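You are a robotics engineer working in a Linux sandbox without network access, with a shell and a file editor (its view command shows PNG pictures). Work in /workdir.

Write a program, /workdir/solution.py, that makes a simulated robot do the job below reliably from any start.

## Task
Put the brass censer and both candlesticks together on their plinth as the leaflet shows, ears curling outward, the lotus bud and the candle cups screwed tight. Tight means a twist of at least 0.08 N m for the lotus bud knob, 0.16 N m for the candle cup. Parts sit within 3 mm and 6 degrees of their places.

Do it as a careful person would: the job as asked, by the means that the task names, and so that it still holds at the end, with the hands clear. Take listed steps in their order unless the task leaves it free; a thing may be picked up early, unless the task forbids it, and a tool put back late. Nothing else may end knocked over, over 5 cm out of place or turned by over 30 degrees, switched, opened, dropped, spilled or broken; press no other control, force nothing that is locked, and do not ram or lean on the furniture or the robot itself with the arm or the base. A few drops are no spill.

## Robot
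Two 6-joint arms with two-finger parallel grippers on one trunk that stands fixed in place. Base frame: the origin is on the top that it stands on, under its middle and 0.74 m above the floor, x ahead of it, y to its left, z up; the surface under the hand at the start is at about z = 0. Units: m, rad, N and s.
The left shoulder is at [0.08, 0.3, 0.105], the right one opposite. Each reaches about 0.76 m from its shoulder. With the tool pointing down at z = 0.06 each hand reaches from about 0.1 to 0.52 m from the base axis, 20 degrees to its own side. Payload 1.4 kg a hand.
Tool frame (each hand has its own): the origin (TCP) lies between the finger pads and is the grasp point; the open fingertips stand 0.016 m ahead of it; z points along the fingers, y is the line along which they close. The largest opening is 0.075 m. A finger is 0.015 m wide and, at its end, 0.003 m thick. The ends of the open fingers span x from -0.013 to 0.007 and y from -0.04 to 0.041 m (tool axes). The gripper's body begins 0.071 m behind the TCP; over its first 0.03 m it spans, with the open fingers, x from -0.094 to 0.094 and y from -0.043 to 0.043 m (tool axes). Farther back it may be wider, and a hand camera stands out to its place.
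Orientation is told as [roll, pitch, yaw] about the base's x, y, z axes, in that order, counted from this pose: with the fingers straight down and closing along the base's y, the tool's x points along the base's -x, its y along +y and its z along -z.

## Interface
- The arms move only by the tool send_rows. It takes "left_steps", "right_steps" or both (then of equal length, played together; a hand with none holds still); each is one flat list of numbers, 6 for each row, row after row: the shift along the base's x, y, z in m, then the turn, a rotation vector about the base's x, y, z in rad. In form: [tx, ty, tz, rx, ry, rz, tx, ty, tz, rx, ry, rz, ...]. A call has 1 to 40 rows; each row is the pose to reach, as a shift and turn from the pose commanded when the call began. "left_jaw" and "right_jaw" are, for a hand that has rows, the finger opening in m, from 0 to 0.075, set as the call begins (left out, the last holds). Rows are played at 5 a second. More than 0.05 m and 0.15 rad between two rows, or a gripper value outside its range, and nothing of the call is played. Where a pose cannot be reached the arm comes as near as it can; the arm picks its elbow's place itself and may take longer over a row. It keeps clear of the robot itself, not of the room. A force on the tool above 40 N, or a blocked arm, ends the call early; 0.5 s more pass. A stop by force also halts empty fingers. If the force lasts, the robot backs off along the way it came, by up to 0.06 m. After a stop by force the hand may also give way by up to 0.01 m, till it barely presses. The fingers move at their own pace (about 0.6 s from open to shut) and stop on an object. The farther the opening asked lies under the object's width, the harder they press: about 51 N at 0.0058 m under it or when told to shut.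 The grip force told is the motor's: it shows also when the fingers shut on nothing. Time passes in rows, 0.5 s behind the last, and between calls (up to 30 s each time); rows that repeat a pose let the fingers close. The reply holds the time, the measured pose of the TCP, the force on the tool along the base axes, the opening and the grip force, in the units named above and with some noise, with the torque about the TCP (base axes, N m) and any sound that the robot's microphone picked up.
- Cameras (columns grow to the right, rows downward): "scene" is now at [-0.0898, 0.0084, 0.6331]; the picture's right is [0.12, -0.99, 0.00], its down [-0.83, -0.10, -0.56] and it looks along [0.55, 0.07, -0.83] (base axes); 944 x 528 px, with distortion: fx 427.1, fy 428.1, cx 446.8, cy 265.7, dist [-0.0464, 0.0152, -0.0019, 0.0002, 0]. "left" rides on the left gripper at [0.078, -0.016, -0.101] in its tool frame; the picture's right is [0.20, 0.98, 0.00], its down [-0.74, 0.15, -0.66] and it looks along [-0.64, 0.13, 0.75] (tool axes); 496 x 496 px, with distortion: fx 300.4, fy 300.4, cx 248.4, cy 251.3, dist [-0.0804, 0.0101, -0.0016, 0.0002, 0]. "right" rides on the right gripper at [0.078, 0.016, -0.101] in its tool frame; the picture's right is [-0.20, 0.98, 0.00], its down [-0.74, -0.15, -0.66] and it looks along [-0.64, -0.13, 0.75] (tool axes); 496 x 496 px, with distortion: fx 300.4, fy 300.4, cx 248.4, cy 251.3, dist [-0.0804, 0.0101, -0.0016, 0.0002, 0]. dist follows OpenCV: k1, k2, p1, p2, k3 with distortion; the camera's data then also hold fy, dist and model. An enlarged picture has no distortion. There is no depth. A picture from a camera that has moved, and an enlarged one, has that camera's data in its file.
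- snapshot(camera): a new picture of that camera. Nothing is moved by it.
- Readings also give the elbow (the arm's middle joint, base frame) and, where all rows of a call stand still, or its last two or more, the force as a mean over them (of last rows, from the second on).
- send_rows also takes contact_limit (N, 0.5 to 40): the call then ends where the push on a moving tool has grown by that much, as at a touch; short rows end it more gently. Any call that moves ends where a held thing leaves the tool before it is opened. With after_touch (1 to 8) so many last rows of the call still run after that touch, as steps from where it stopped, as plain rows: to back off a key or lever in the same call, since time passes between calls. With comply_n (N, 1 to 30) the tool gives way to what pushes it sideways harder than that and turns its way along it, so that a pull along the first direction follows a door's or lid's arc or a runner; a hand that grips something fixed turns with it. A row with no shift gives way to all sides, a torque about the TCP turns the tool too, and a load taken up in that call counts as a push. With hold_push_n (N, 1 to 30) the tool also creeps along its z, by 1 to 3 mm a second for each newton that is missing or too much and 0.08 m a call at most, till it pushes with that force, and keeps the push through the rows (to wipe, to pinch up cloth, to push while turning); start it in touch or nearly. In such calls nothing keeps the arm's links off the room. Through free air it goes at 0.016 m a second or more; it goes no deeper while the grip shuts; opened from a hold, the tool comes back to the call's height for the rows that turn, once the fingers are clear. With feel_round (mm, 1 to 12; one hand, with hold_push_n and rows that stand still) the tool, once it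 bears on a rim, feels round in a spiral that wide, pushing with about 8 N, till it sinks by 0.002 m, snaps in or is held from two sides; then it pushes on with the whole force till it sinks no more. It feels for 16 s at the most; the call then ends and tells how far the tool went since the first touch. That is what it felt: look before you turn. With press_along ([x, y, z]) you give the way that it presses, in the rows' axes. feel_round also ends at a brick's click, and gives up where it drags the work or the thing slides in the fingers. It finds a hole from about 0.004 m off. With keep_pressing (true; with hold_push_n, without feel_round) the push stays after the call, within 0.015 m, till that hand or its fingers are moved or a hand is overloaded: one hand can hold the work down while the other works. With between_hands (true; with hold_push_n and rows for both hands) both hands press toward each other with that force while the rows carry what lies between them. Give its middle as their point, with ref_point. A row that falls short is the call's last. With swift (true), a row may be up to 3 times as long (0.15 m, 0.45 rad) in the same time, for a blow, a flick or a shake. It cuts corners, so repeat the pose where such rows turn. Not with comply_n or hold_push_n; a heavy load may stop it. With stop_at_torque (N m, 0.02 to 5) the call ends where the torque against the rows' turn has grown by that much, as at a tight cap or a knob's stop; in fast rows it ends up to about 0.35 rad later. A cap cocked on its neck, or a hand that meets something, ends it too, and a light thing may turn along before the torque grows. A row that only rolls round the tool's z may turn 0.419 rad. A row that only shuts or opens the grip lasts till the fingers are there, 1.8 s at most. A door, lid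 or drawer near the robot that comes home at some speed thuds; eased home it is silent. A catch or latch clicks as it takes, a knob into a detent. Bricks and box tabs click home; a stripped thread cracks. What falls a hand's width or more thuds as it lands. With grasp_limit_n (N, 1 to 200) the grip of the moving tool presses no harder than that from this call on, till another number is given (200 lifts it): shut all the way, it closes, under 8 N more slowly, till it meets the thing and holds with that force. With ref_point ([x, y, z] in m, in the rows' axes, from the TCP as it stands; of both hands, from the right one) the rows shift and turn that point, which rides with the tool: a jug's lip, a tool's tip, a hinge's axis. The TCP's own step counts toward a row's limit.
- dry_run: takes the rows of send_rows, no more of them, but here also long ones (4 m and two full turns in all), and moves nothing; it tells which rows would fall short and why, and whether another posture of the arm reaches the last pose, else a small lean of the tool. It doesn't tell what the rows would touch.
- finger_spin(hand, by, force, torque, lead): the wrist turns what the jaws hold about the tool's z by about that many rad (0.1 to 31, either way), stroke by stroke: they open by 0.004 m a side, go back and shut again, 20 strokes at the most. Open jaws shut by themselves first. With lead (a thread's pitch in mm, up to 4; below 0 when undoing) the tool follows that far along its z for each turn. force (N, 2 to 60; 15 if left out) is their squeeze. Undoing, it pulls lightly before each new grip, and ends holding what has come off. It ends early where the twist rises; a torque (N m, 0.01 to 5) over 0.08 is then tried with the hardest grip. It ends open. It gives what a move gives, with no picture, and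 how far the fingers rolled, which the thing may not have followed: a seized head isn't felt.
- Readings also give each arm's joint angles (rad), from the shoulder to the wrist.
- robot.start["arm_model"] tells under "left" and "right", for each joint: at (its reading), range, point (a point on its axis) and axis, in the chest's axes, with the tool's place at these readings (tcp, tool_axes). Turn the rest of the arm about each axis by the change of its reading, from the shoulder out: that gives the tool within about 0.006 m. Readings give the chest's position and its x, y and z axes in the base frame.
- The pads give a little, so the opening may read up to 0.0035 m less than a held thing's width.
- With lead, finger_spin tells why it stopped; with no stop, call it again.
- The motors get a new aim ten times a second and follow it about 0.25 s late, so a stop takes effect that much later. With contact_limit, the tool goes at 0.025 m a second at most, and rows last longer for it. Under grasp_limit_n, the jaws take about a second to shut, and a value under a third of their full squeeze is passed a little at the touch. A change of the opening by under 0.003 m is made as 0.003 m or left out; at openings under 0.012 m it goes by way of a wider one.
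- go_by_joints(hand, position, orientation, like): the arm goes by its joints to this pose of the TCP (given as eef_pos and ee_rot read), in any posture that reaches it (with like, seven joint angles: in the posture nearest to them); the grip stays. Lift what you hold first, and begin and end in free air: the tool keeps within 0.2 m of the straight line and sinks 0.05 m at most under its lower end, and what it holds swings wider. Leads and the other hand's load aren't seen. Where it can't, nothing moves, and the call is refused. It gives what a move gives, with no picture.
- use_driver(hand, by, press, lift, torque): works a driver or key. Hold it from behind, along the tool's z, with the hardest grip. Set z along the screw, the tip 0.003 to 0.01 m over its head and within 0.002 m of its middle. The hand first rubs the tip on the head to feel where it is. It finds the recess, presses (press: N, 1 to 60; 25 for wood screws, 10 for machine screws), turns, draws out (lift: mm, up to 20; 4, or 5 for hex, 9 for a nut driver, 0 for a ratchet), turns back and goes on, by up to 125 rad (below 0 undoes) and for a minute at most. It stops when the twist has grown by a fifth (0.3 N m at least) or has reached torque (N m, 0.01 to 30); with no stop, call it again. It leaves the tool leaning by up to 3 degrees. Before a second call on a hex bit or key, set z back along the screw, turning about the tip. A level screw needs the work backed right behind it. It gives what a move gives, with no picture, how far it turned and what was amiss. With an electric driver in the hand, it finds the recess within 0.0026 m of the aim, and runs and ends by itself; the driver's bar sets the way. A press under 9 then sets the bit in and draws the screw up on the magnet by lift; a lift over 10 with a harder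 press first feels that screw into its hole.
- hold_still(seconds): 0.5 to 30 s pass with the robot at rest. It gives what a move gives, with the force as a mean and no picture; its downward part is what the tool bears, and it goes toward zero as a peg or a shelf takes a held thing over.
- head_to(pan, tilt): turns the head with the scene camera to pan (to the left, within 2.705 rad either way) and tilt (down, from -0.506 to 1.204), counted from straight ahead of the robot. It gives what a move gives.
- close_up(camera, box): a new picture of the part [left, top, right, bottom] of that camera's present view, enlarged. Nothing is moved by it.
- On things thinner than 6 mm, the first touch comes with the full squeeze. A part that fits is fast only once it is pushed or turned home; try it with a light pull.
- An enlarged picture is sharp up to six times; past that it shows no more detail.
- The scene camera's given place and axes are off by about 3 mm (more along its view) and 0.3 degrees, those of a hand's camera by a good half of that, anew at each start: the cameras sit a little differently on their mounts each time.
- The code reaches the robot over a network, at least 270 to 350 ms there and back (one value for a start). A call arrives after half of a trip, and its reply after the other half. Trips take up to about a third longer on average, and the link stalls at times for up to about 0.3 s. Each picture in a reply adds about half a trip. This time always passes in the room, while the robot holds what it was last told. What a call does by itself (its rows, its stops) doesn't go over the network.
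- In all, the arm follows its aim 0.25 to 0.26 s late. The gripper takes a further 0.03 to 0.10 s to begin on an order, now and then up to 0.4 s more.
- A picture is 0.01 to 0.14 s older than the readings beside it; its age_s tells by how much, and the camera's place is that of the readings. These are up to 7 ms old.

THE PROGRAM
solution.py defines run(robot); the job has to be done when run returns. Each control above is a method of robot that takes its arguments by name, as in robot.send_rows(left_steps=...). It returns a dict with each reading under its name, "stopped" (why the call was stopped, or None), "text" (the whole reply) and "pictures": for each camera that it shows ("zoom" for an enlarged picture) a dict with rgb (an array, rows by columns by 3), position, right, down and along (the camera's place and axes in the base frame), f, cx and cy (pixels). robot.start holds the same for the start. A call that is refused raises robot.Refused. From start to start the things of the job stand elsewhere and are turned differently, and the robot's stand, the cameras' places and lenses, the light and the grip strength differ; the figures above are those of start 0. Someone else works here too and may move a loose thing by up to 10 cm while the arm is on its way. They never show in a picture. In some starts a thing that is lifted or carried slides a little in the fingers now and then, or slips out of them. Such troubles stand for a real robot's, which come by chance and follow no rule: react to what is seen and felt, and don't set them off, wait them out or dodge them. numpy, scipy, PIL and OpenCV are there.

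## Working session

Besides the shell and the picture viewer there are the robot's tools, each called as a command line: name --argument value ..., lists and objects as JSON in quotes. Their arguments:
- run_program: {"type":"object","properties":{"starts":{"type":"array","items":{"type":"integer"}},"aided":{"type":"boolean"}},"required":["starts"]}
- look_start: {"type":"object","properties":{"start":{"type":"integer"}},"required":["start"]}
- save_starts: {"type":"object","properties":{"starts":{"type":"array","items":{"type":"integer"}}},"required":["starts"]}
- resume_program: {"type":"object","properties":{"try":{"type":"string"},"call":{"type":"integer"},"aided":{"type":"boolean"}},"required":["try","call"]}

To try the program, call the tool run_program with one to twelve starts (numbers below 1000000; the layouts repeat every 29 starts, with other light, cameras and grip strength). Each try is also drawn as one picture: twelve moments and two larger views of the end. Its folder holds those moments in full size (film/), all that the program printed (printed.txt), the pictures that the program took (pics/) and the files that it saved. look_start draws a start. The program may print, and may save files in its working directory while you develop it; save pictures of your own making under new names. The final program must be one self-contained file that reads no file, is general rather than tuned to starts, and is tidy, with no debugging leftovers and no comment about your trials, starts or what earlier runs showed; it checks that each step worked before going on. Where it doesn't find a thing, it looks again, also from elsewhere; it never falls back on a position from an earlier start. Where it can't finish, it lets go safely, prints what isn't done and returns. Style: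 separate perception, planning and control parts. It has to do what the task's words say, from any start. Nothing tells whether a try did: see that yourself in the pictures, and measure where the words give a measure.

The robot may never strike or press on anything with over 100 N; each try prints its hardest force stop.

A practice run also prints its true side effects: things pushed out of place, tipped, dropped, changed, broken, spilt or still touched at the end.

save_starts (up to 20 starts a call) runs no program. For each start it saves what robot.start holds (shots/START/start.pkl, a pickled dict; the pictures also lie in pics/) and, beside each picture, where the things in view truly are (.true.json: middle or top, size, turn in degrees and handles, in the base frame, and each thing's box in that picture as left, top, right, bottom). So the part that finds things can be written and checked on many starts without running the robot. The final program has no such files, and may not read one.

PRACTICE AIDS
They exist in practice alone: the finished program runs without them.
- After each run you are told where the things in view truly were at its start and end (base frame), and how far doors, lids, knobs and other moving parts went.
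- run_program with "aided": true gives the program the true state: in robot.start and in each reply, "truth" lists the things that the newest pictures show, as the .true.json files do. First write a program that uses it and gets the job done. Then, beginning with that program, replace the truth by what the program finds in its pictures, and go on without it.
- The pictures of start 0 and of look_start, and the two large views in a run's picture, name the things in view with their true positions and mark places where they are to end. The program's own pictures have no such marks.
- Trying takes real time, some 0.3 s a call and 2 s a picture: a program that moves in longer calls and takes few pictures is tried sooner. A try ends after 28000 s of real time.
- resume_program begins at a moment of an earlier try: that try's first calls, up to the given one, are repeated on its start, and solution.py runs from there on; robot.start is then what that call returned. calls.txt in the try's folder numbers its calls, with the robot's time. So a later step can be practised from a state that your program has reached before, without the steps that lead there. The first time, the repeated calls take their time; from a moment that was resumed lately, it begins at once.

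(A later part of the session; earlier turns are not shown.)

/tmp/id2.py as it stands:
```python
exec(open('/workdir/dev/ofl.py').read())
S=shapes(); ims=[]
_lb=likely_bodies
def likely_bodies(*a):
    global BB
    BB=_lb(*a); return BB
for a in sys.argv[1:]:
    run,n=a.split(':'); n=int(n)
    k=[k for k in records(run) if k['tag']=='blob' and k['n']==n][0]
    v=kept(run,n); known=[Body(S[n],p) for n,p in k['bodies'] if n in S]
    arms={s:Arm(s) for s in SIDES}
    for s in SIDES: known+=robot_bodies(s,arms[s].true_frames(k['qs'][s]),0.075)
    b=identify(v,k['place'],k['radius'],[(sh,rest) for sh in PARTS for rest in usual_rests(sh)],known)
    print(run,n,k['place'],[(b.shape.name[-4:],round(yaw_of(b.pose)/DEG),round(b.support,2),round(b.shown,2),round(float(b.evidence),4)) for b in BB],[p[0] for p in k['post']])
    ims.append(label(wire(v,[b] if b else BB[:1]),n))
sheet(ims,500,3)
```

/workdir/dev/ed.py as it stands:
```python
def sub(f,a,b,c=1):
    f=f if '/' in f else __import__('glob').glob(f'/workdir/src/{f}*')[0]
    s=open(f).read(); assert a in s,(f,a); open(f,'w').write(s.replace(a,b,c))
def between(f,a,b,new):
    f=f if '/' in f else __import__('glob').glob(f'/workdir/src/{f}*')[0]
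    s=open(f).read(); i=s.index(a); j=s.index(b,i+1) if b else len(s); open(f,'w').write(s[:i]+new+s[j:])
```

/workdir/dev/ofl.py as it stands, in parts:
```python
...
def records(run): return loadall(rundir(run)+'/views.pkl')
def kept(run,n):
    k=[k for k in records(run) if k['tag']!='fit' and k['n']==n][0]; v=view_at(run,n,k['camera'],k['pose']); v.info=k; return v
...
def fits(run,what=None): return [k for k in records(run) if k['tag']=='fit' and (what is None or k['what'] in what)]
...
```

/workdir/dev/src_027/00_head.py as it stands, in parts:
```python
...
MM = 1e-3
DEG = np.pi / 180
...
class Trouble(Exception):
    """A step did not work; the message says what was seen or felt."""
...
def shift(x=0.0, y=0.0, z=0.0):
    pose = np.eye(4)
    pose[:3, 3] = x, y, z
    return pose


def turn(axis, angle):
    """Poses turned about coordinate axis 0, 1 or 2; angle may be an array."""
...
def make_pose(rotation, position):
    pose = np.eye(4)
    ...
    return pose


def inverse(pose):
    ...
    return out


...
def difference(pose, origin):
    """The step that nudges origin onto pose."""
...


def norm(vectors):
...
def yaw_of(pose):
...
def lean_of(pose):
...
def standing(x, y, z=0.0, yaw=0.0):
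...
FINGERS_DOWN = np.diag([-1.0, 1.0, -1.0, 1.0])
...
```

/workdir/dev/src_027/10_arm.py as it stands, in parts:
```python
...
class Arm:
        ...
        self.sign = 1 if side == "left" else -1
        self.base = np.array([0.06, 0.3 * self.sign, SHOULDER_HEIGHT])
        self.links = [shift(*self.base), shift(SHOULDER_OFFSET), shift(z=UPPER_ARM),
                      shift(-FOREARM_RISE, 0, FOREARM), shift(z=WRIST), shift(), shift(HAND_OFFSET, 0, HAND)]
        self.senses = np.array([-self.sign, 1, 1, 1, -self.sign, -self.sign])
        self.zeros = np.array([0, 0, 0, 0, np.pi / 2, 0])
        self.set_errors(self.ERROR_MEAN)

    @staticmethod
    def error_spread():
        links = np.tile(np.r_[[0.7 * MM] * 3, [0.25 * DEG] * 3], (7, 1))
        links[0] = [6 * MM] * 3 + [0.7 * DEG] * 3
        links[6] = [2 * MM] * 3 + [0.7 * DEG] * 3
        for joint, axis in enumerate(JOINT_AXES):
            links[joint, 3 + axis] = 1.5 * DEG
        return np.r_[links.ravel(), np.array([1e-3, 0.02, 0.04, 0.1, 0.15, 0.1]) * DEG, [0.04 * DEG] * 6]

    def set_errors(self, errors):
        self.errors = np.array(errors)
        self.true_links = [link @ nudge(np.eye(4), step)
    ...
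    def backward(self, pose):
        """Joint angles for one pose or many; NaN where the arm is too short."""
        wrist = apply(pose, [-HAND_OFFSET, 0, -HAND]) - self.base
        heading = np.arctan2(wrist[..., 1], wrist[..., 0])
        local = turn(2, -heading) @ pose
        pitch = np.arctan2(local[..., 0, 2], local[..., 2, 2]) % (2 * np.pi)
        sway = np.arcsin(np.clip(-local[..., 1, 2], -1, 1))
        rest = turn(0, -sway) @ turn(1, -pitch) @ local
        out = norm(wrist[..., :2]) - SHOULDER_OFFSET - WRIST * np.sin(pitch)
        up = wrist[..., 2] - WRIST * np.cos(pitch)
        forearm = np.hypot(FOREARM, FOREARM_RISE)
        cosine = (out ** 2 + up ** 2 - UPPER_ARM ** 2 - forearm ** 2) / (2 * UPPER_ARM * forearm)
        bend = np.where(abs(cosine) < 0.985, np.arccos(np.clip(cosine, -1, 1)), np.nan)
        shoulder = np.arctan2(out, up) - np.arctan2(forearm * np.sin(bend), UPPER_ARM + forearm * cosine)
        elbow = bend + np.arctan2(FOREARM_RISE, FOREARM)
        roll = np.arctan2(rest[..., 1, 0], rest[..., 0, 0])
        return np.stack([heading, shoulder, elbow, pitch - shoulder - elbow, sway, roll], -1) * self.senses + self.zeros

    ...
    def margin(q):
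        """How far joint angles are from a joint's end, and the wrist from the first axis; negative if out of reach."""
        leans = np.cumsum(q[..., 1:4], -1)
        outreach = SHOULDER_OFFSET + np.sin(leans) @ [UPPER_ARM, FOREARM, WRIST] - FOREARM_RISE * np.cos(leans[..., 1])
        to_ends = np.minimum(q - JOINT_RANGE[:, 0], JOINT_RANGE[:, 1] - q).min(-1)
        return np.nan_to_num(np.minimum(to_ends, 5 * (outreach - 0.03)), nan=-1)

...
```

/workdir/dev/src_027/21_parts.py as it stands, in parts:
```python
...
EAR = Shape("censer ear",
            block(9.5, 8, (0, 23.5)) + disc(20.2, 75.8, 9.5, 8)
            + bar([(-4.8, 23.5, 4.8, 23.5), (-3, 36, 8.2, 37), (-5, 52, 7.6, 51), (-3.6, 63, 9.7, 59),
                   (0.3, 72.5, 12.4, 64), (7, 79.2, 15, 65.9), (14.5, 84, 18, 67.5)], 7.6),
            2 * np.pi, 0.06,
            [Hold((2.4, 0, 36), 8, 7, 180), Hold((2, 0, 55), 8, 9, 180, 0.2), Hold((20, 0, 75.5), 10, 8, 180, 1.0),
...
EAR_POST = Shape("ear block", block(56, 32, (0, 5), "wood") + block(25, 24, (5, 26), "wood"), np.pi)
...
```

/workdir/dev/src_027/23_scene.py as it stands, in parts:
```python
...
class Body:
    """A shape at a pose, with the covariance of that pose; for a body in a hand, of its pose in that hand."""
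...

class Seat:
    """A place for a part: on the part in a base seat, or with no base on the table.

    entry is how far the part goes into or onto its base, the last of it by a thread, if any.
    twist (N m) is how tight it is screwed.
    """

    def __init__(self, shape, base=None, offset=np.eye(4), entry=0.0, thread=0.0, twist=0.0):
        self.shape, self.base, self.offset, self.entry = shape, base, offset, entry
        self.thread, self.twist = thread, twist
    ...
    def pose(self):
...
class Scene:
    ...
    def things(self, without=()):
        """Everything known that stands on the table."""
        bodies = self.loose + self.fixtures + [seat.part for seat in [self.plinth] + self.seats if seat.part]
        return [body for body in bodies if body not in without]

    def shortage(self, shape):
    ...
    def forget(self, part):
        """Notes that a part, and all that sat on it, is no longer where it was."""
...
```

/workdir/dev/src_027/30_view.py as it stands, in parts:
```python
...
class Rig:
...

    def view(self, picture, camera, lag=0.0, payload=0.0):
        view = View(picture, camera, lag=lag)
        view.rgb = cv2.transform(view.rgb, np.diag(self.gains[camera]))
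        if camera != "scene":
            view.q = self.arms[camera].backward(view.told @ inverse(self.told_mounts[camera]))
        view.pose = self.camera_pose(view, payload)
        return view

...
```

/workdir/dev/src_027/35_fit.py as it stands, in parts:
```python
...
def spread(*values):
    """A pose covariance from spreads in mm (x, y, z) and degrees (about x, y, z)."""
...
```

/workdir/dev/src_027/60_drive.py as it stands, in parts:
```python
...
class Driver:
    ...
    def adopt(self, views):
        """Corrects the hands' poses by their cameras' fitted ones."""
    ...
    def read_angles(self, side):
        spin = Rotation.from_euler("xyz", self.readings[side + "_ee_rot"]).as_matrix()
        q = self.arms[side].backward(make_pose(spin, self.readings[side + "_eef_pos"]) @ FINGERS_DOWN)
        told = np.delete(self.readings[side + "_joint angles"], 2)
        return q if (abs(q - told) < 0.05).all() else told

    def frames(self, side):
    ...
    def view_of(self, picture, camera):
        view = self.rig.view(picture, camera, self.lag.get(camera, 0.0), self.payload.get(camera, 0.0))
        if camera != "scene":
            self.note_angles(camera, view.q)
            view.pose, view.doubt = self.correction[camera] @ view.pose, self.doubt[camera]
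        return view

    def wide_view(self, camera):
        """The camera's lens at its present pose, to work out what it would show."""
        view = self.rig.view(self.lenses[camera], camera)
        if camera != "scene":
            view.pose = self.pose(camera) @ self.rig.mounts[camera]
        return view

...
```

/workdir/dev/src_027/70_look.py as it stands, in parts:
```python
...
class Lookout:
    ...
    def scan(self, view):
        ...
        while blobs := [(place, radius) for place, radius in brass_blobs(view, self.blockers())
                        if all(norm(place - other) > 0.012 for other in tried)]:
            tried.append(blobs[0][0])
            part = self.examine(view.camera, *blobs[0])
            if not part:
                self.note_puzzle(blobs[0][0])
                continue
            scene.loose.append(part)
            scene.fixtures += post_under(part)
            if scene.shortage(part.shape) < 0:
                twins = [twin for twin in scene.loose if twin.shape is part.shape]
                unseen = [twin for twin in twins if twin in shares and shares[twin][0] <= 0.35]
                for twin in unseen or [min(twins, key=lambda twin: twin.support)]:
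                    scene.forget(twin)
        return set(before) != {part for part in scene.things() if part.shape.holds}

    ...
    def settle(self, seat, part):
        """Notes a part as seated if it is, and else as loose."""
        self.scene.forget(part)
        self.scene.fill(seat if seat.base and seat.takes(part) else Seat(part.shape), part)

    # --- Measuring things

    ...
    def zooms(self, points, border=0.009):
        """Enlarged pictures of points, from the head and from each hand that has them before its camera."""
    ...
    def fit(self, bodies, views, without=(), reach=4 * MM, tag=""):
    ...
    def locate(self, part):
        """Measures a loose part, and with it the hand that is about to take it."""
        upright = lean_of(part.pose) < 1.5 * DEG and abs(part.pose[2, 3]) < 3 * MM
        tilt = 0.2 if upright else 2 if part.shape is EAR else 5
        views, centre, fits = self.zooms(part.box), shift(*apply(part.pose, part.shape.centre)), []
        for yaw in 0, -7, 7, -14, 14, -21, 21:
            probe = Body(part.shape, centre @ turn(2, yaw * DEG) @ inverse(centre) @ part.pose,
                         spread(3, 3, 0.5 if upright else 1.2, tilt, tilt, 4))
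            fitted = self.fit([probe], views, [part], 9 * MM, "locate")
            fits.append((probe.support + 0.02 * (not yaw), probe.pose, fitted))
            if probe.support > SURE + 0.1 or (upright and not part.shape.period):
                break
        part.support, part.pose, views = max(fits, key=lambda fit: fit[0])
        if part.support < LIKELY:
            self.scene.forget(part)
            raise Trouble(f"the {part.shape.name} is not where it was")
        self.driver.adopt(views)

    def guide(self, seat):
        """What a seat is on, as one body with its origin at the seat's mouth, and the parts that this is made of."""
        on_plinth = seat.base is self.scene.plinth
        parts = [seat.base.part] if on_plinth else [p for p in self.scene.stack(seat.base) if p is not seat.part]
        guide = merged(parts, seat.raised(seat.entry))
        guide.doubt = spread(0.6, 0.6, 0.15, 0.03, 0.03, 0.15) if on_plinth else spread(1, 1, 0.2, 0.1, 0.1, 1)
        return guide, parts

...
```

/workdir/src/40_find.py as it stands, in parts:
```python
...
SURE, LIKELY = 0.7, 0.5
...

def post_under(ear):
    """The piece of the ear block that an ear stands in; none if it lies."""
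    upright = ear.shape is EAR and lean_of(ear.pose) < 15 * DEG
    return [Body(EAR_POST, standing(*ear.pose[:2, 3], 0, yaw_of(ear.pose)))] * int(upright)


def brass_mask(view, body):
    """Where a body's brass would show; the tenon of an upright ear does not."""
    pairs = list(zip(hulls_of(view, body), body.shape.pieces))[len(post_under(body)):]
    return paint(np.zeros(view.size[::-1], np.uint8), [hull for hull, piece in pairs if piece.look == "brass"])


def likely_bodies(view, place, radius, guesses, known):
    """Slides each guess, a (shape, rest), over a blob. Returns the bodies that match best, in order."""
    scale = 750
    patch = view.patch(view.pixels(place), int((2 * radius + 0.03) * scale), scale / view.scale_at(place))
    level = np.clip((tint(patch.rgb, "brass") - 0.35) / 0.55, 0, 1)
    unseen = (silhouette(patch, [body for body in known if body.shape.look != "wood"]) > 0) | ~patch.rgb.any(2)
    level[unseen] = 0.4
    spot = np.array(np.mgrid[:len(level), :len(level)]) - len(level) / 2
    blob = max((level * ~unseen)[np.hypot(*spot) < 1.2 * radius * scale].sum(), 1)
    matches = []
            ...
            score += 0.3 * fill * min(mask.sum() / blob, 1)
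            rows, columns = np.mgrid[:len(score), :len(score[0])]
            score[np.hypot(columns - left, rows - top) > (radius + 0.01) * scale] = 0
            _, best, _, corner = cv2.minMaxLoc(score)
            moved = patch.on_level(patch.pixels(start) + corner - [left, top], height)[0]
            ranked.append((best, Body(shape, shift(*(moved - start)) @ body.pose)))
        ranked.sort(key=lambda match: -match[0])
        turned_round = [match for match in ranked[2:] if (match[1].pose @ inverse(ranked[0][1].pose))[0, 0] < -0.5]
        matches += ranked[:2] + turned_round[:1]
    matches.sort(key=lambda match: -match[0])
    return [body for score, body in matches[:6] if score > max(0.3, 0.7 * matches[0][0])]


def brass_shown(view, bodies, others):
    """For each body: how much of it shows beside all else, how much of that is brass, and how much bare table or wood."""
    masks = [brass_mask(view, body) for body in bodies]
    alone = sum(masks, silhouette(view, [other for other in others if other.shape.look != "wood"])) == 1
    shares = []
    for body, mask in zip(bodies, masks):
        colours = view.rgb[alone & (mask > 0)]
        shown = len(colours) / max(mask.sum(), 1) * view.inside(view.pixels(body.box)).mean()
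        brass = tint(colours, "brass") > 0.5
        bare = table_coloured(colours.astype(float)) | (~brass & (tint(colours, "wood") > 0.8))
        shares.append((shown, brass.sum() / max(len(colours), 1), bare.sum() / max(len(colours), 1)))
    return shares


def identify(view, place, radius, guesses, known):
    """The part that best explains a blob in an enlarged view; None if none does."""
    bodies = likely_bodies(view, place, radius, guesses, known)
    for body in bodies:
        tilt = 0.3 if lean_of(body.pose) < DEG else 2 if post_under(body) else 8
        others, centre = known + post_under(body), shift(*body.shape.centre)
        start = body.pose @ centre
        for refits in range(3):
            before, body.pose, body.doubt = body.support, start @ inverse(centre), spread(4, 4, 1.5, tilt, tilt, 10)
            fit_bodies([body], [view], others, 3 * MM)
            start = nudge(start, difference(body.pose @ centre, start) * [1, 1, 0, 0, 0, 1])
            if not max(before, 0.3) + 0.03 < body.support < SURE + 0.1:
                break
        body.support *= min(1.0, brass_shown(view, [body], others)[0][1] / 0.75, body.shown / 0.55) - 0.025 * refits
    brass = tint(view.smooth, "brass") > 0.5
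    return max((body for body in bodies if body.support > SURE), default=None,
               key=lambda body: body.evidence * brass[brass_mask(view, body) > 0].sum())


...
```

```bash
cd /workdir && grep -n "JOINT_MARGIN *=\|LEAST_GAP *=\|BACK_OFF *=\|HOVER *=" src/*.py; grep -n "rig.view\|\.fixtures\|post_under" src/*.py dev/*.py | cut -c1-170; cat > /tmp/e1.py <<'EOF'
exec(open('/workdir/dev/ed.py').read())
# arm
sub('10',"abs(cosine) < 0.985","abs(cosine) < 0.995")
sub('10','''    @staticmethod
    def margin(q):
        """How far joint angles are from a joint's end, and the wrist from the first axis; negative if out of reach."""
''','''    def angles_at(self, pose, rough):
        """The joint angles that give a told pose; the rough ones where it does not tell them well."""
        q = self.backward(pose)
        return q if (abs(q - rough) < 0.05).all() else rough

    @staticmethod
    def margin(q):
        """How far joint angles are from a joint's end, a straight elbow, and a wrist over the first axis."""
''')
sub('10',"np.minimum(to_ends, 5 * (outreach - 0.03))","np.min([to_ends, 0.3 * (q[..., 2] - 0.42), 5 * (outreach - 0.03)], 0)")
sub('60','''        q = self.arms[side].backward(make_pose(spin, self.readings[side + "_eef_pos"]) @ FINGERS_DOWN)
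        told = np.delete(self.readings[side + "_joint angles"], 2)
        return q if (abs(q - told) < 0.05).all() else told
''','''        return self.arms[side].angles_at(make_pose(spin, self.readings[side + "_eef_pos"]) @ FINGERS_DOWN,
                                         np.delete(self.readings[side + "_joint angles"], 2))
''')
sub('30','''    def view(self, picture, camera, lag=0.0, payload=0.0):
''','''    def view(self, picture, camera, q, lag=0.0, payload=0.0):
''')
sub('30',"self.arms[camera].backward(view.told @ inverse(self.told_mounts[camera]))","self.arms[camera].angles_at(view.told @ inverse(self.told_mounts[camera]), q)")
sub('60',"self.rig.view(picture, camera, self.lag.get(camera, 0.0), self.payload.get(camera, 0.0))","self.rig.view(picture, camera, self.q.get(camera), self.lag.get(camera), self.payload.get(camera))")
sub('60',"self.rig.view(self.lenses[camera], camera)","self.rig.view(self.lenses[camera], camera, self.q.get(camera))")
# posts
sub('40','''def post_under(ear):
    """The piece of the ear block that an ear stands in; none if it lies."""
    upright = ear.shape is EAR and lean_of(ear.pose) < 15 * DEG
    return [Body(EAR_POST, standing(*ear.pose[:2, 3], 0, yaw_of(ear.pose)))] * int(upright)


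''','')
sub('23','''class Seat:
''','''def post_under(part):
    """The piece of the ear block that a part stands in, as a list of one or none."""
    if part.shape is not EAR or lean_of(part.pose) > 15 * DEG or part.pose[2, 3] > 15 * MM:
        return []
    return [Body(EAR_POST, standing(*part.pose[:2, 3], 0, yaw_of(part.pose)))]


class Seat:
''')
sub('23',"        return [body for body in bodies if body not in without]\n","        return [body for body in sum(map(post_under, self.loose), bodies) if body not in without]\n")
sub('70',"            scene.fixtures += post_under(part)\n","")
sub('75','''            self.scene.forget(part)
            part.times_taken += 1
''','''            self.scene.forget(part)
            self.scene.fixtures += post_under(part)
            part.times_taken += 1
''')
sub('40',"the tenon of an upright ear does not.","the tenon of an ear in its block does not.")
between('70','''        views, centre, fits = self.zooms(part.box)''','''    def guide(self, seat)''','''        views, known, middle, fits = self.zooms(part.box), part.pose, shift(*part.middle), []
        for yaw in (0, -7, 7, -14, 14, -21, 21) + (180, 173, 187) * len(post_under(part)):
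            part.pose = middle @ turn(2, yaw * DEG) @ inverse(middle) @ known
            part.doubt = spread(3, 3, 0.5 if upright else 1.2, tilt, tilt, 4)
            fitted = self.fit([part], views, reach=9 * MM, tag="locate")
            fits.append((part.support + 0.02 * (not yaw), part.pose, fitted))
            if part.support > SURE + 0.1 or (upright and not part.shape.period):
                break
        part.support, part.pose, views = max(fits, key=lambda fit: fit[0])
        if part.support < LIKELY:
            self.scene.forget(part)
            raise Trouble(f"the {part.shape.name} is not where it was")
        self.driver.adopt(views)
        if norm(difference(part.pose, known)[3:]) > 60 * DEG:
            raise Trouble(f"the {part.shape.name} stands the other way round")

''')
# candidates by guess
between('40','''        matches += ranked[:2] + turned_round[:1]''','''def brass_shown''','''        matches += [ranked[:2] + turned_round[:1]] * bool(ranked)
    matches.sort(key=lambda group: -group[0][0])
    return [body for score, body in sum(matches[:4], []) if score > max(0.3, 0.65 * matches[0][0][0])]


''')
EOF
python3 /tmp/e1.py; grep -n "\.lag" src/*.py | head -20; (python3 /tmp/id3.py 0 > /tmp/o0 & python3 /tmp/id3.py 1 > /tmp/o1; wait; cat /tmp/o0 /tmp/o1)
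```

```text
src/55_grasp.py:5:LEAST_GAP = 4 * MM
src/55_grasp.py:6:JOINT_MARGIN = 0.035
src/55_grasp.py:7:BACK_OFF = 40 * MM
src/55_grasp.py:8:HOVER = 8 * MM
src/23_scene.py:108:        self.loose, self.fixtures, self.grip = [], [], None
src/23_scene.py:122:        bodies = self.loose + self.fixtures + [seat.part for seat in [self.plinth] + self.seats if seat.part]
src/40_find.py:183:def post_under(ear):
src/40_find.py:191:    pairs = list(zip(hulls_of(view, body), body.shape.pieces))[len(post_under(body)):]
src/40_find.py:249:        tilt = 0.3 if lean_of(body.pose) < DEG else 2 if post_under(body) else 8
src/40_find.py:250:        others, centre = known + post_under(body), shift(*body.shape.centre)
src/55_grasp.py:38:        self.screwed, self.snug = bool(seat and seat.twist), bool(part and post_under(part))
src/60_drive.py:197:        view = self.rig.view(picture, camera, self.lag.get(camera, 0.0), self.payload.get(camera, 0.0))
src/60_drive.py:205:        view = self.rig.view(self.lenses[camera], camera)
src/70_look.py:37:        self.scene.fixtures += [leaflet] if leaflet else []
src/70_look.py:98:        boards = [body for body in self.scene.fixtures if body.shape.look == "paper"]
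src/70_look.py:156:            scene.fixtures += post_under(part)
dev/cal_test.py:16:            views.append(rig.view(load(f),k,lag.get(k,0)))
dev/carve.py:14:        last=key; v=d.rig.view(load(M[r['n']]),'scene'); rgb=cv2.GaussianBlur(v.rgb.astype(np.float32),(0,0),1.2); R_,G_,B_=np.moveaxis(rgb,-1,0)
dev/e1.py:9:    def __init__(s,d): s.d=d; s.parts=[]; s.done=[]; s.held=None; s.fixtures=[Body(POST,np.eye(4))]
dev/e1.py:11:    def things(s,without=()): return [b for b in s.parts+s.fixtures if b not in without]
dev/e1.py:27:        old=[b.pose for b in bodies]; others=s.things(bodies+s.fixtures[:1])+s.robot('left')+s.robot('right')
dev/e1.py:95:    j.fixtures+=[j.plinth,j.block,Body(Shape('leaflet',block((0,100),440,(0,300),'paper',None)),shift(np.percentile(L[:,0],3)-0.01,np.median(L[:,1])))]
dev/e1.py:97:    fit_bodies([j.plinth],V,j.things([j.plinth,j.fixtures[0]])+j.robot('left')+j.robot('right')); log('plinth',mm(difference(j.plinth.pose,p0)),j.plinth.supp
dev/plan_test.py:7:        if b.shape is EAR: b.pose=b.pose@shift(-0.0025)@turn(1,3*DEG); sc.fixtures+=post_under(b)
dev/plan_test.py:10:    sc.fixtures.append(Body(Shape('leaflet',plate([(0,0),(160,285),(200,285),(250,0)],500)),shift(0.53,0.1)))
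dev/r1.py:12:                if n>14 and clearance(arm,Q[:1],0.04,j.fixtures[:1]+j.robot(SIDES[side=='left']))[0]>0.039 and clearance(arm,Q[n-1:n],0.04,j.fixtures[:1]+j.r
dev/rec.py:66:    L=[b for b in sc.fixtures if b.shape.name=='leaflet']
dev/sv.py:5:        L=[b for b in sc.fixtures if b.shape.name=='leaflet']
src/30_view.py:16:        self.camera, self.q, self.lag = camera, q, lag
src/30_view.py:205:        return self.arms[view.camera].true_pose(view.q, view.lag, payload) @ self.mounts[view.camera]
src/30_view.py:241:                rows[:, slots[view.camera]] = -arm.error_jacobian(view.q, view.lag, view.pose[:3, 3])
src/60_drive.py:37:        self.lag = dict.fromkeys(SIDES, 0.0)
src/60_drive.py:63:        return self.correction[side] @ self.arms[side].true_frames(self.q[side], self.lag[side], self.payload[side])
src/60_drive.py:86:            self.lag[side] = float(np.clip(self.lag[side] - step / self.BACKLASH, -1, 1))
src/60_drive.py:154:        q[:, 0] += arm.errors[48] * (senses[:, 0] - self.lag[side] * (1 - abs(senses[:, 0])))
src/60_drive.py:196:        view = self.rig.view(picture, camera, self.q.get(camera), self.lag.get(camera), self.payload.get(camera))
026_start12 372 new None old ('fluted stem', 0)
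026_start38 78 new ('censer ear', 0.83, -78, 1) old ('censer ear', -78)
026_start5 79 new None old ('censer ear', -74)
026_start5 91 new ('censer lid', 0.74, 3, 345) old ('candlestick foot', 1)
026_start7 85 new None old ('lotus bud', -38)
026_start7 91 new ('censer ear', 0.81, -72, 2) old None
027_start16 101 new ('candle cup', np.float64(0.72), -4, 0) old None
027_start18 71 new ('censer bowl', 0.8, 110, 2) old None
027_start18 81 new ('censer ear', np.float64(0.73), -86, 1) old None
027_start18 86 new ('lotus bud', 0.74, 164, 542) old None
027_start25 76 new ('censer ear', 0.77, -59, 2) old None
027_start25 78 new None old ('fluted stem', -1)
027_start25 91 new ('censer ear', 0.82, -59, 1) old ('censer ear', 125)
027_start25 92 new ('censer ear', 0.8, -55, 1) old ('censer ear', 130)
027_start25 106 new ('censer ear', 0.75, -55, 2) old ('censer ear', 130)
027_start25 111 new ('censer ear', 0.82, -55, 2) old ('censer ear', 130)
027_start25 229 new ('censer ear', 0.82, -59, 1) old ('censer ear', 128)
027_start25 281 new ('censer ear', 0.75, -57, 1) old ('censer ear', 126)
027_start25 728 new ('censer ear', 0.8, -51, 5) old ('censer ear', 126)
242 223
026_start32 83 new ('censer ear', 0.84, -64, 2) old None
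027_start17 86 new None old ('plain neck', 1)
027_start20 883 new None old ('plain neck', -2)
027_start44 159 new ('censer bowl', 0.73, 79, 0) old None
232 228
```

```bash
cd /workdir && python3 /tmp/id2.py 026_start12:372 026_start5:91 026_start5:79 027_start18:86 027_start25:78 027_start17:86 027_start20:883 026_start7:85
```

```text
026_start12 372 [ 0.0641 -0.1339  0.02  ] [(' bud', 47, 0.34, np.float64(1.0), -0.0279), (' bud', -137, 0.4, np.float64(1.0), -0.0167), (' bud', -123, 0.32, np.float64(1.0), -0.0305), (' ear', 121, 0.46, np.float64(0.72), -0.0061), (' ear', 165, 0.36, np.float64(0.72), -0.0177), (' bud', -124, 0.4, np.float64(1.0), -0.0209), (' bud', 63, 0.4, np.float64(1.0), -0.0168), (' bud', 58, 0.3, np.float64(1.0), -0.038), ('neck', 3, 0.32, np.float64(1.0), -0.0301)] ['fluted stem']
026_start5 91 [ 0.1219 -0.4188  0.02  ] [(' ear', 27, 0.47, np.float64(0.79), -0.01), (' ear', 27, 0.45, np.float64(0.79), -0.0106), (' ear', -137, 0.55, np.float64(0.58), 0.0021), (' bud', 176, 0.4, np.float64(0.87), -0.0186), (' bud', -157, 0.42, np.float64(0.81), -0.0164), (' bud', -47, 0.39, np.float64(0.94), -0.0211), (' bud', -29, 0.38, np.float64(0.87), -0.0241), (' bud', 122, 0.42, np.float64(0.88), -0.0157), (' bud', 149, 0.33, np.float64(0.9), -0.0266), (' lid', 3, 0.74, np.float64(0.81), 0.0495)] ['candlestick foot']
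026_start5 79 [ 0.2795 -0.3934  0.02  ] [(' ear', -63, 0.44, np.float64(0.81), -0.0191), (' ear', 132, 0.49, np.float64(0.87), -0.0076)] ['censer ear']
027_start18 86 [0.1234 0.5044 0.02  ] [(' ear', -127, np.float64(0.4), np.float64(0.52), -0.0079), (' ear', -132, np.float64(0.37), np.float64(0.39), -0.0002), (' bud', 140, np.float64(0.73), np.float64(0.55), 0.019), (' bud', -17, np.float64(0.55), np.float64(0.52), 0.0037), (' bud', 164, 0.74, np.float64(0.56), 0.0196), (' bud', -45, np.float64(0.65), np.float64(0.53), 0.012)] []
027_start25 78 [0.1277 0.0471 0.02  ] [('neck', -2, 0.41, np.float64(1.0), -0.0191), (' cup', 0, 0.49, np.float64(1.0), -0.0075), (' bud', -61, 0.29, np.float64(1.0), -0.0397), (' bud', -70, 0.32, np.float64(1.0), -0.0378), (' bud', 129, 0.39, np.float64(1.0), -0.0187), (' bud', 105, 0.32, np.float64(1.0), -0.0366), (' bud', 89, 0.33, np.float64(1.0), -0.0362), (' bud', -80, 0.36, np.float64(1.0), -0.0226)] ['fluted stem']
027_start17 86 [ 0.1276 -0.5053  0.02  ] [(' ear', 112, np.float64(0.38), np.float64(0.48), -0.0082), (' ear', 97, np.float64(0.28), np.float64(0.25), 0.0031), (' ear', -64, np.float64(0.2), np.float64(0.4), -0.0281), ('neck', 0, np.float64(0.68), np.float64(0.43), 0.0248), (' bud', 31, np.float64(0.4), np.float64(0.37), 0.0059)] ['plain neck']
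027_start20 883 [0.0366 0.5299 0.02  ] [(' ear', -101, 0.3, np.float64(0.74), -0.025), (' ear', -130, np.float64(0.38), np.float64(0.72), -0.0114), (' bud', 163, np.float64(0.44), np.float64(1.0), -0.0074), (' bud', 153, np.float64(0.44), np.float64(1.0), -0.0069), (' bud', -32, np.float64(0.34), np.float64(1.0), -0.0263), (' bud', 25, np.float64(0.5), np.float64(1.0), 0.0056), (' bud', 149, np.float64(0.42), np.float64(1.0), -0.0109), (' bud', 163, np.float64(0.42), np.float64(1.0), -0.0113)] ['plain neck']
026_start7 85 [ 0.1147 -0.4877  0.02  ] [(' bud', -41, np.float64(0.55), np.float64(0.34), 0.0149), (' bud', -30, np.float64(0.52), np.float64(0.33), 0.0131)] ['lotus bud']
```

View /tmp/m.png

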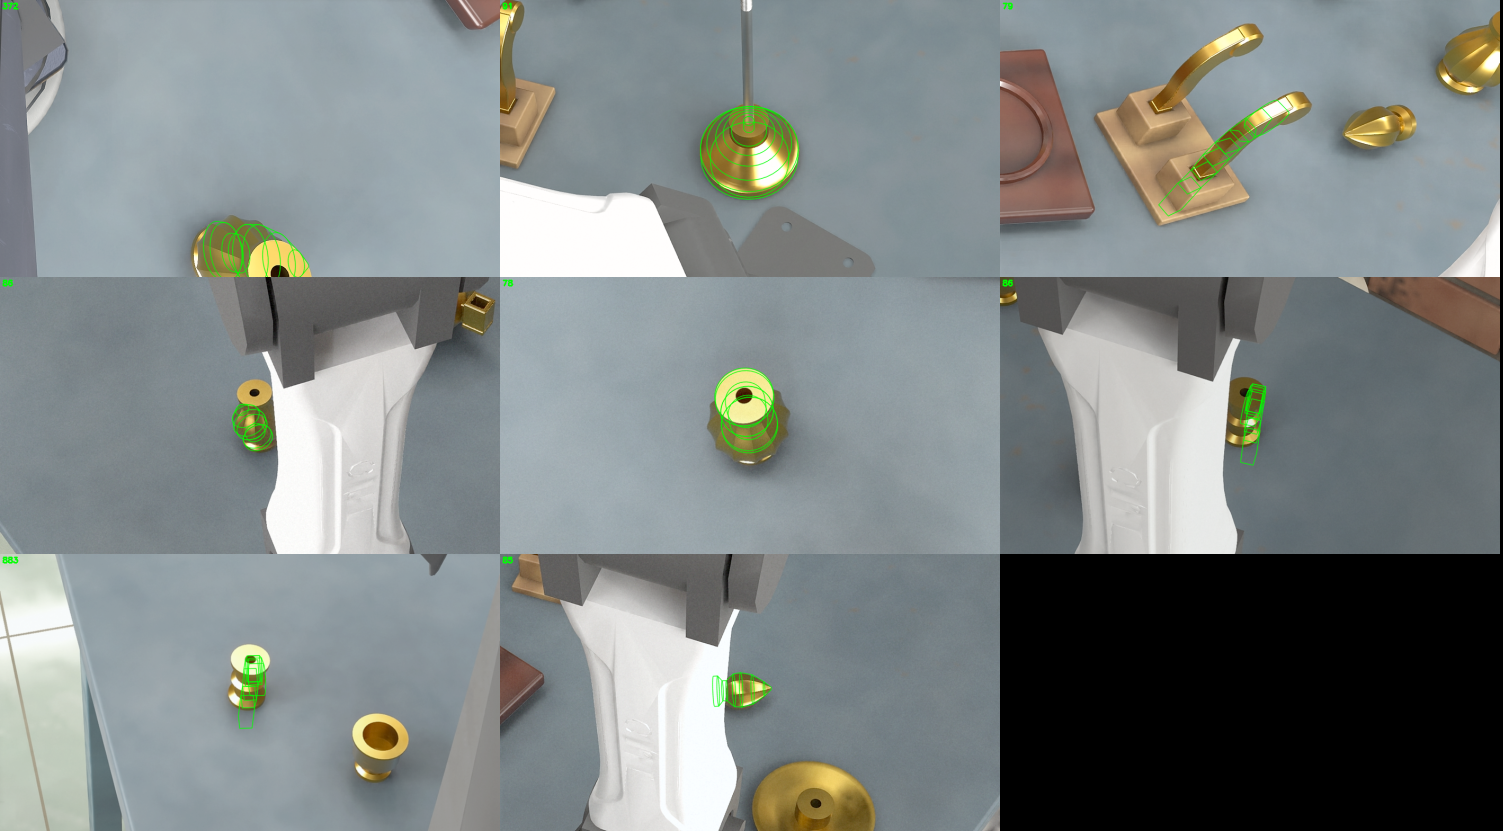

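```bash
cd /workdir && cat > /tmp/e2.py <<'EOF'
exec(open('/workdir/dev/ed.py').read())
between('40','''    matches.sort(key=lambda group''','''def brass_shown''','''    matches.sort(key=lambda group: -group[0][0])
    shapes = [group[0][1].shape for group in matches]
    groups = [group for rank, group in enumerate(matches) if rank < 3 or shapes[rank] not in shapes[:rank]]
    return [body for score, body in sum(groups, []) if score > max(0.3, 0.5 * matches[0][0][0])]


''')
sub('40',"body.shown / 0.55","body.shown / 0.62")
sub('40',"Returns the bodies that match best, in order.","Returns the bodies that match best, and the best of each shape.")
EOF
python3 /tmp/e2.py; time (python3 /tmp/id3.py 0 > /tmp/o0 & python3 /tmp/id3.py 1 > /tmp/o1; wait; cat /tmp/o0 /tmp/o1)
```

```text
026_start38 78 new ('censer ear', 0.83, -78, 1) old ('censer ear', -78)
026_start5 79 new None old ('censer ear', -74)
026_start7 85 new None old ('lotus bud', -38)
026_start7 91 new ('censer ear', 0.81, -72, 2) old None
027_start18 71 new ('censer bowl', np.float64(0.77), 110, 2) old None
027_start22 94 new ('drip pan', 0.85, -5, 3) old None
027_start25 76 new ('censer ear', 0.77, -59, 2) old None
027_start25 91 new ('censer ear', 0.82, -59, 1) old ('censer ear', 125)
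027_start25 92 new ('censer ear', 0.8, -55, 1) old ('censer ear', 130)
027_start25 106 new ('censer ear', 0.75, -55, 2) old ('censer ear', 130)
027_start25 111 new ('censer ear', np.float64(0.73), -55, 2) old ('censer ear', 130)
027_start25 229 new ('censer ear', 0.82, -59, 1) old ('censer ear', 128)
027_start25 281 new ('censer ear', 0.75, -57, 1) old ('censer ear', 126)
027_start25 396 new ('censer ear', np.float64(0.8), -57, 4) old None
027_start25 728 new ('censer ear', np.float64(0.72), -51, 5) old ('censer ear', 126)
242 227
026_start32 83 new ('censer ear', np.float64(0.79), -64, 2) old None
027_start17 86 new None old ('plain neck', 1)
027_start44 159 new ('censer bowl', 0.73, 79, 0) old None
232 229
real	2m4.789s
user	3m53.355s
sys	0m7.780s
```

```bash
cd /workdir && cat > /tmp/g1.py <<'EOF'
exec(open('/workdir/dev/ofl.py').read())
S=shapes()
for run in ['027_start20']:
    for k in [k for k in records(run) if k['tag']=='blob' and k['post']]:
        v=kept(run,k['n']); b=Body(S[k['post'][0][0]],k['post'][0][1])
        print(run,k['n'],k['camera'],b.shape.name,np.round(brass_shown(v,[b],[])[0],2))
EOF
python3 /tmp/g1.py; grep -n "scan.*neck" runs/027_start20/log.txt | cut -c1-200 | head -20; grep -n "def tint" -A14 src/*.py
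```

```text
027_start20 68 scene censer bowl [1.   0.68 0.06]
027_start20 69 scene censer stand [1.   0.93 0.05]
027_start20 70 scene drip pan [1.   0.99 0.01]
027_start20 71 scene candlestick foot [0.75 0.9  0.08]
027_start20 72 scene censer lid [1.   0.9  0.06]
027_start20 73 scene candlestick foot [0.75 0.83 0.05]
027_start20 74 scene plain neck [1.   0.91 0.03]
027_start20 75 scene censer ear [1.   0.92 0.05]
027_start20 76 scene fluted stem [1.   0.93 0.06]
027_start20 77 scene candle cup [1.   0.9  0.07]
027_start20 78 scene censer ear [1.   0.96 0.02]
027_start20 79 scene plain neck [1.   0.95 0.04]
027_start20 80 scene lotus bud [1.   0.92 0.06]
027_start20 83 scene fluted stem [1.   0.93 0.05]
027_start20 95 scene drip pan [1.   0.99 0.01]
027_start20 101 scene censer bowl [1.   0.93 0.04]
027_start20 102 scene candle cup [1.   0.87 0.1 ]
027_start20 103 scene plain neck [1.   0.8  0.15]
027_start20 207 right candle cup [1.   0.94 0.05]
027_start20 675 left plain neck [0.88 0.9  0.05]
027_start20 879 scene plain neck [1.   0.67 0.28]
027_start20 883 scene plain neck [1.   0.67 0.28]
027_start20 901 scene plain neck [1.   0.9  0.05]
027_start20 919 scene plain neck [1.   0.92 0.04]
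027_start20 937 scene plain neck [1.   0.91 0.05]
16:[82 128s]   scan scene [('neck', 1.0, 0.69, 0.29)]
23:[94 157s]   scan scene [('neck', 0.36, 0.24, 0.48)]
25:[96 157s]   scan left [('neck', 1.0, 0.06, 0.09)]
28:[100 168s]   scan scene [('bowl', 1.0, 0.24, 0.73), ('neck', 1.0, 0.38, 0.55)]
47:[126 197s]   scan scene [(' cup', 1.0, 0.43, 0.49), ('neck', 1.0, 0.62, 0.33)]
72:[164 256s]   scan scene [(' bud', 1.0, 0.74, 0.18), ('neck', 1.0, 0.61, 0.35)]
87:[189 305s]   scan scene [(' bud', 1.0, 0.67, 0.25), (' cup', 0.97, 0.44, 0.5), ('neck', 1.0, 0.61, 0.34)]
89:[191 305s]   scan left [('neck', 0.38, 0.4, 0.24)]
94:[198 317s]   scan scene [(' bud', 1.0, 0.68, 0.25), ('neck', 1.0, 0.62, 0.33)]
105:[211 348s]   scan scene [('bowl', 0.36, 0.62, 0.16), ('neck', 1.0, 0.34, 0.32), (' cup', 0.75, 0.36, 0.44)]
114:[224 364s]   scan scene [('neck', 1.0, 0.34, 0.29), (' cup', 0.9, 0.35, 0.41)]
129:[248 402s]   scan scene [('neck', 1.0, 0.35, 0.31), (' cup', 0.72, 0.37, 0.37)]
138:[262 421s]   scan scene [(' cup', 1.0, 0.73, 0.19), (' bud', 1.0, 0.69, 0.23), ('neck', 1.0, 0.65, 0.29), (' cup', 1.0, 0.43, 0.44)]
185:[335 524s]   scan right [('stem', 0.99, 0.71, 0.22), ('neck', 1.0, 0.67, 0.24), ('tand', 0.72, 0.68, 0.22), (' lid', 0.68, 0.68, 0.22)]
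306:[533 952s]   scan right [('stem', 1.0, 0.37, 0.41), ('neck', 0.89, 0.62, 0.24)]
345:[571 995s]   scan scene [('neck', 1.0, 0.74, 0.22)]
361:[610 1072s]   scan scene [('neck', 1.0, 0.74, 0.2), (' bud', 0.57, 0.59, 0.34)]
392:[649 1129s]   scan scene [(' cup', 1.0, 0.72, 0.2), ('neck', 0.34, 0.69, 0.19), (' bud', 0.63, 0.61, 0.29), (' ear', 0.6, 0.74, 0.18)]
406:[672 1174s]   scan scene [('neck', 1.0, 0.34, 0.54), ('foot', 0.89, 0.23, 0.09), (' bud', 0.61, 0.71, 0.2)]
422:[693 1208s]   scan scene [(' cup', 0.63, 0.39, 0.4), ('neck', 1.0, 0.33, 0.31), (' bud', 0.55, 0.68, 0.25), (' ear', 0.73, 0.72, 0.19)]
src/35_fit.py:22:def tint(rgb, look):
src/35_fit.py-23-    """How much colours lean toward a material: about 1 on it, 0 on the table."""
src/35_fit.py-24-    red, green, blue = (rgb[..., i].astype(np.float32) for i in range(3))
src/35_fit.py-25-    if look == "brass":
src/35_fit.py-26-        return np.clip((np.minimum(green, 1.1 * red) - blue) / (green + blue + 16) / 0.3, 0, 1.3)
src/35_fit.py-27-    if look == "wood":
src/35_fit.py-28-        return np.clip((red - np.minimum(green, blue)) / (red + blue + 16) / 0.12 + 0.4, 0, 1.3)
src/35_fit.py-29-    return np.zeros_like(red)
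src/35_fit.py-30-
src/35_fit.py-31-
src/35_fit.py-32-def hulls_of(view, body):
src/35_fit.py-33-    """For each piece: its corners on the picture's hull, in order, and their pixels."""
src/35_fit.py-34-    pixels, first, hulls = view.pixels(apply(body.pose, body.shape.corners)), 0, []
src/35_fit.py-35-    for piece in body.shape.pieces:
src/35_fit.py-36-        own = pixels[first:first + len(piece.corners)]
--
src/35_fit.py:124:def tint_slopes(view, look, shrink):
src/35_fit.py-125-    """Gradient of the tint, in a picture made smaller by shrink; its length is at most 1."""
src/35_fit.py-126-    key = look, shrink
src/35_fit.py-127-    if key not in view.slopes:
src/35_fit.py-128-        small = view.rgb if shrink == 1 else cv2.resize(view.rgb, None, fx=1 / shrink, fy=1 / shrink,
src/35_fit.py-129-                                                        interpolation=cv2.INTER_AREA)
src/35_fit.py-130-        level = cv2.GaussianBlur(np.minimum(tint(small, look), 1), (0, 0), 1.0)
src/35_fit.py-131-        slope = np.dstack([cv2.Sobel(level, cv2.CV_32F, 1, 0), cv2.Sobel(level, cv2.CV_32F, 0, 1)]) / 8
src/35_fit.py-132-        view.slopes[key] = slope / np.sqrt((slope ** 2).sum(2, keepdims=True) + 0.1 ** 2)
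src/35_fit.py-133-    return view.slopes[key]
src/35_fit.py-134-
src/35_fit.py-135-
src/35_fit.py-136-def best_shift(view, outline, reach, shrink=None):
src/35_fit.py-137-    """The shift in pixels, within reach, that lays an outline best on the picture, and its score."""
src/35_fit.py-138-    look = max(ROUGHNESS, key=lambda look: (outline.looks == look).sum())
```

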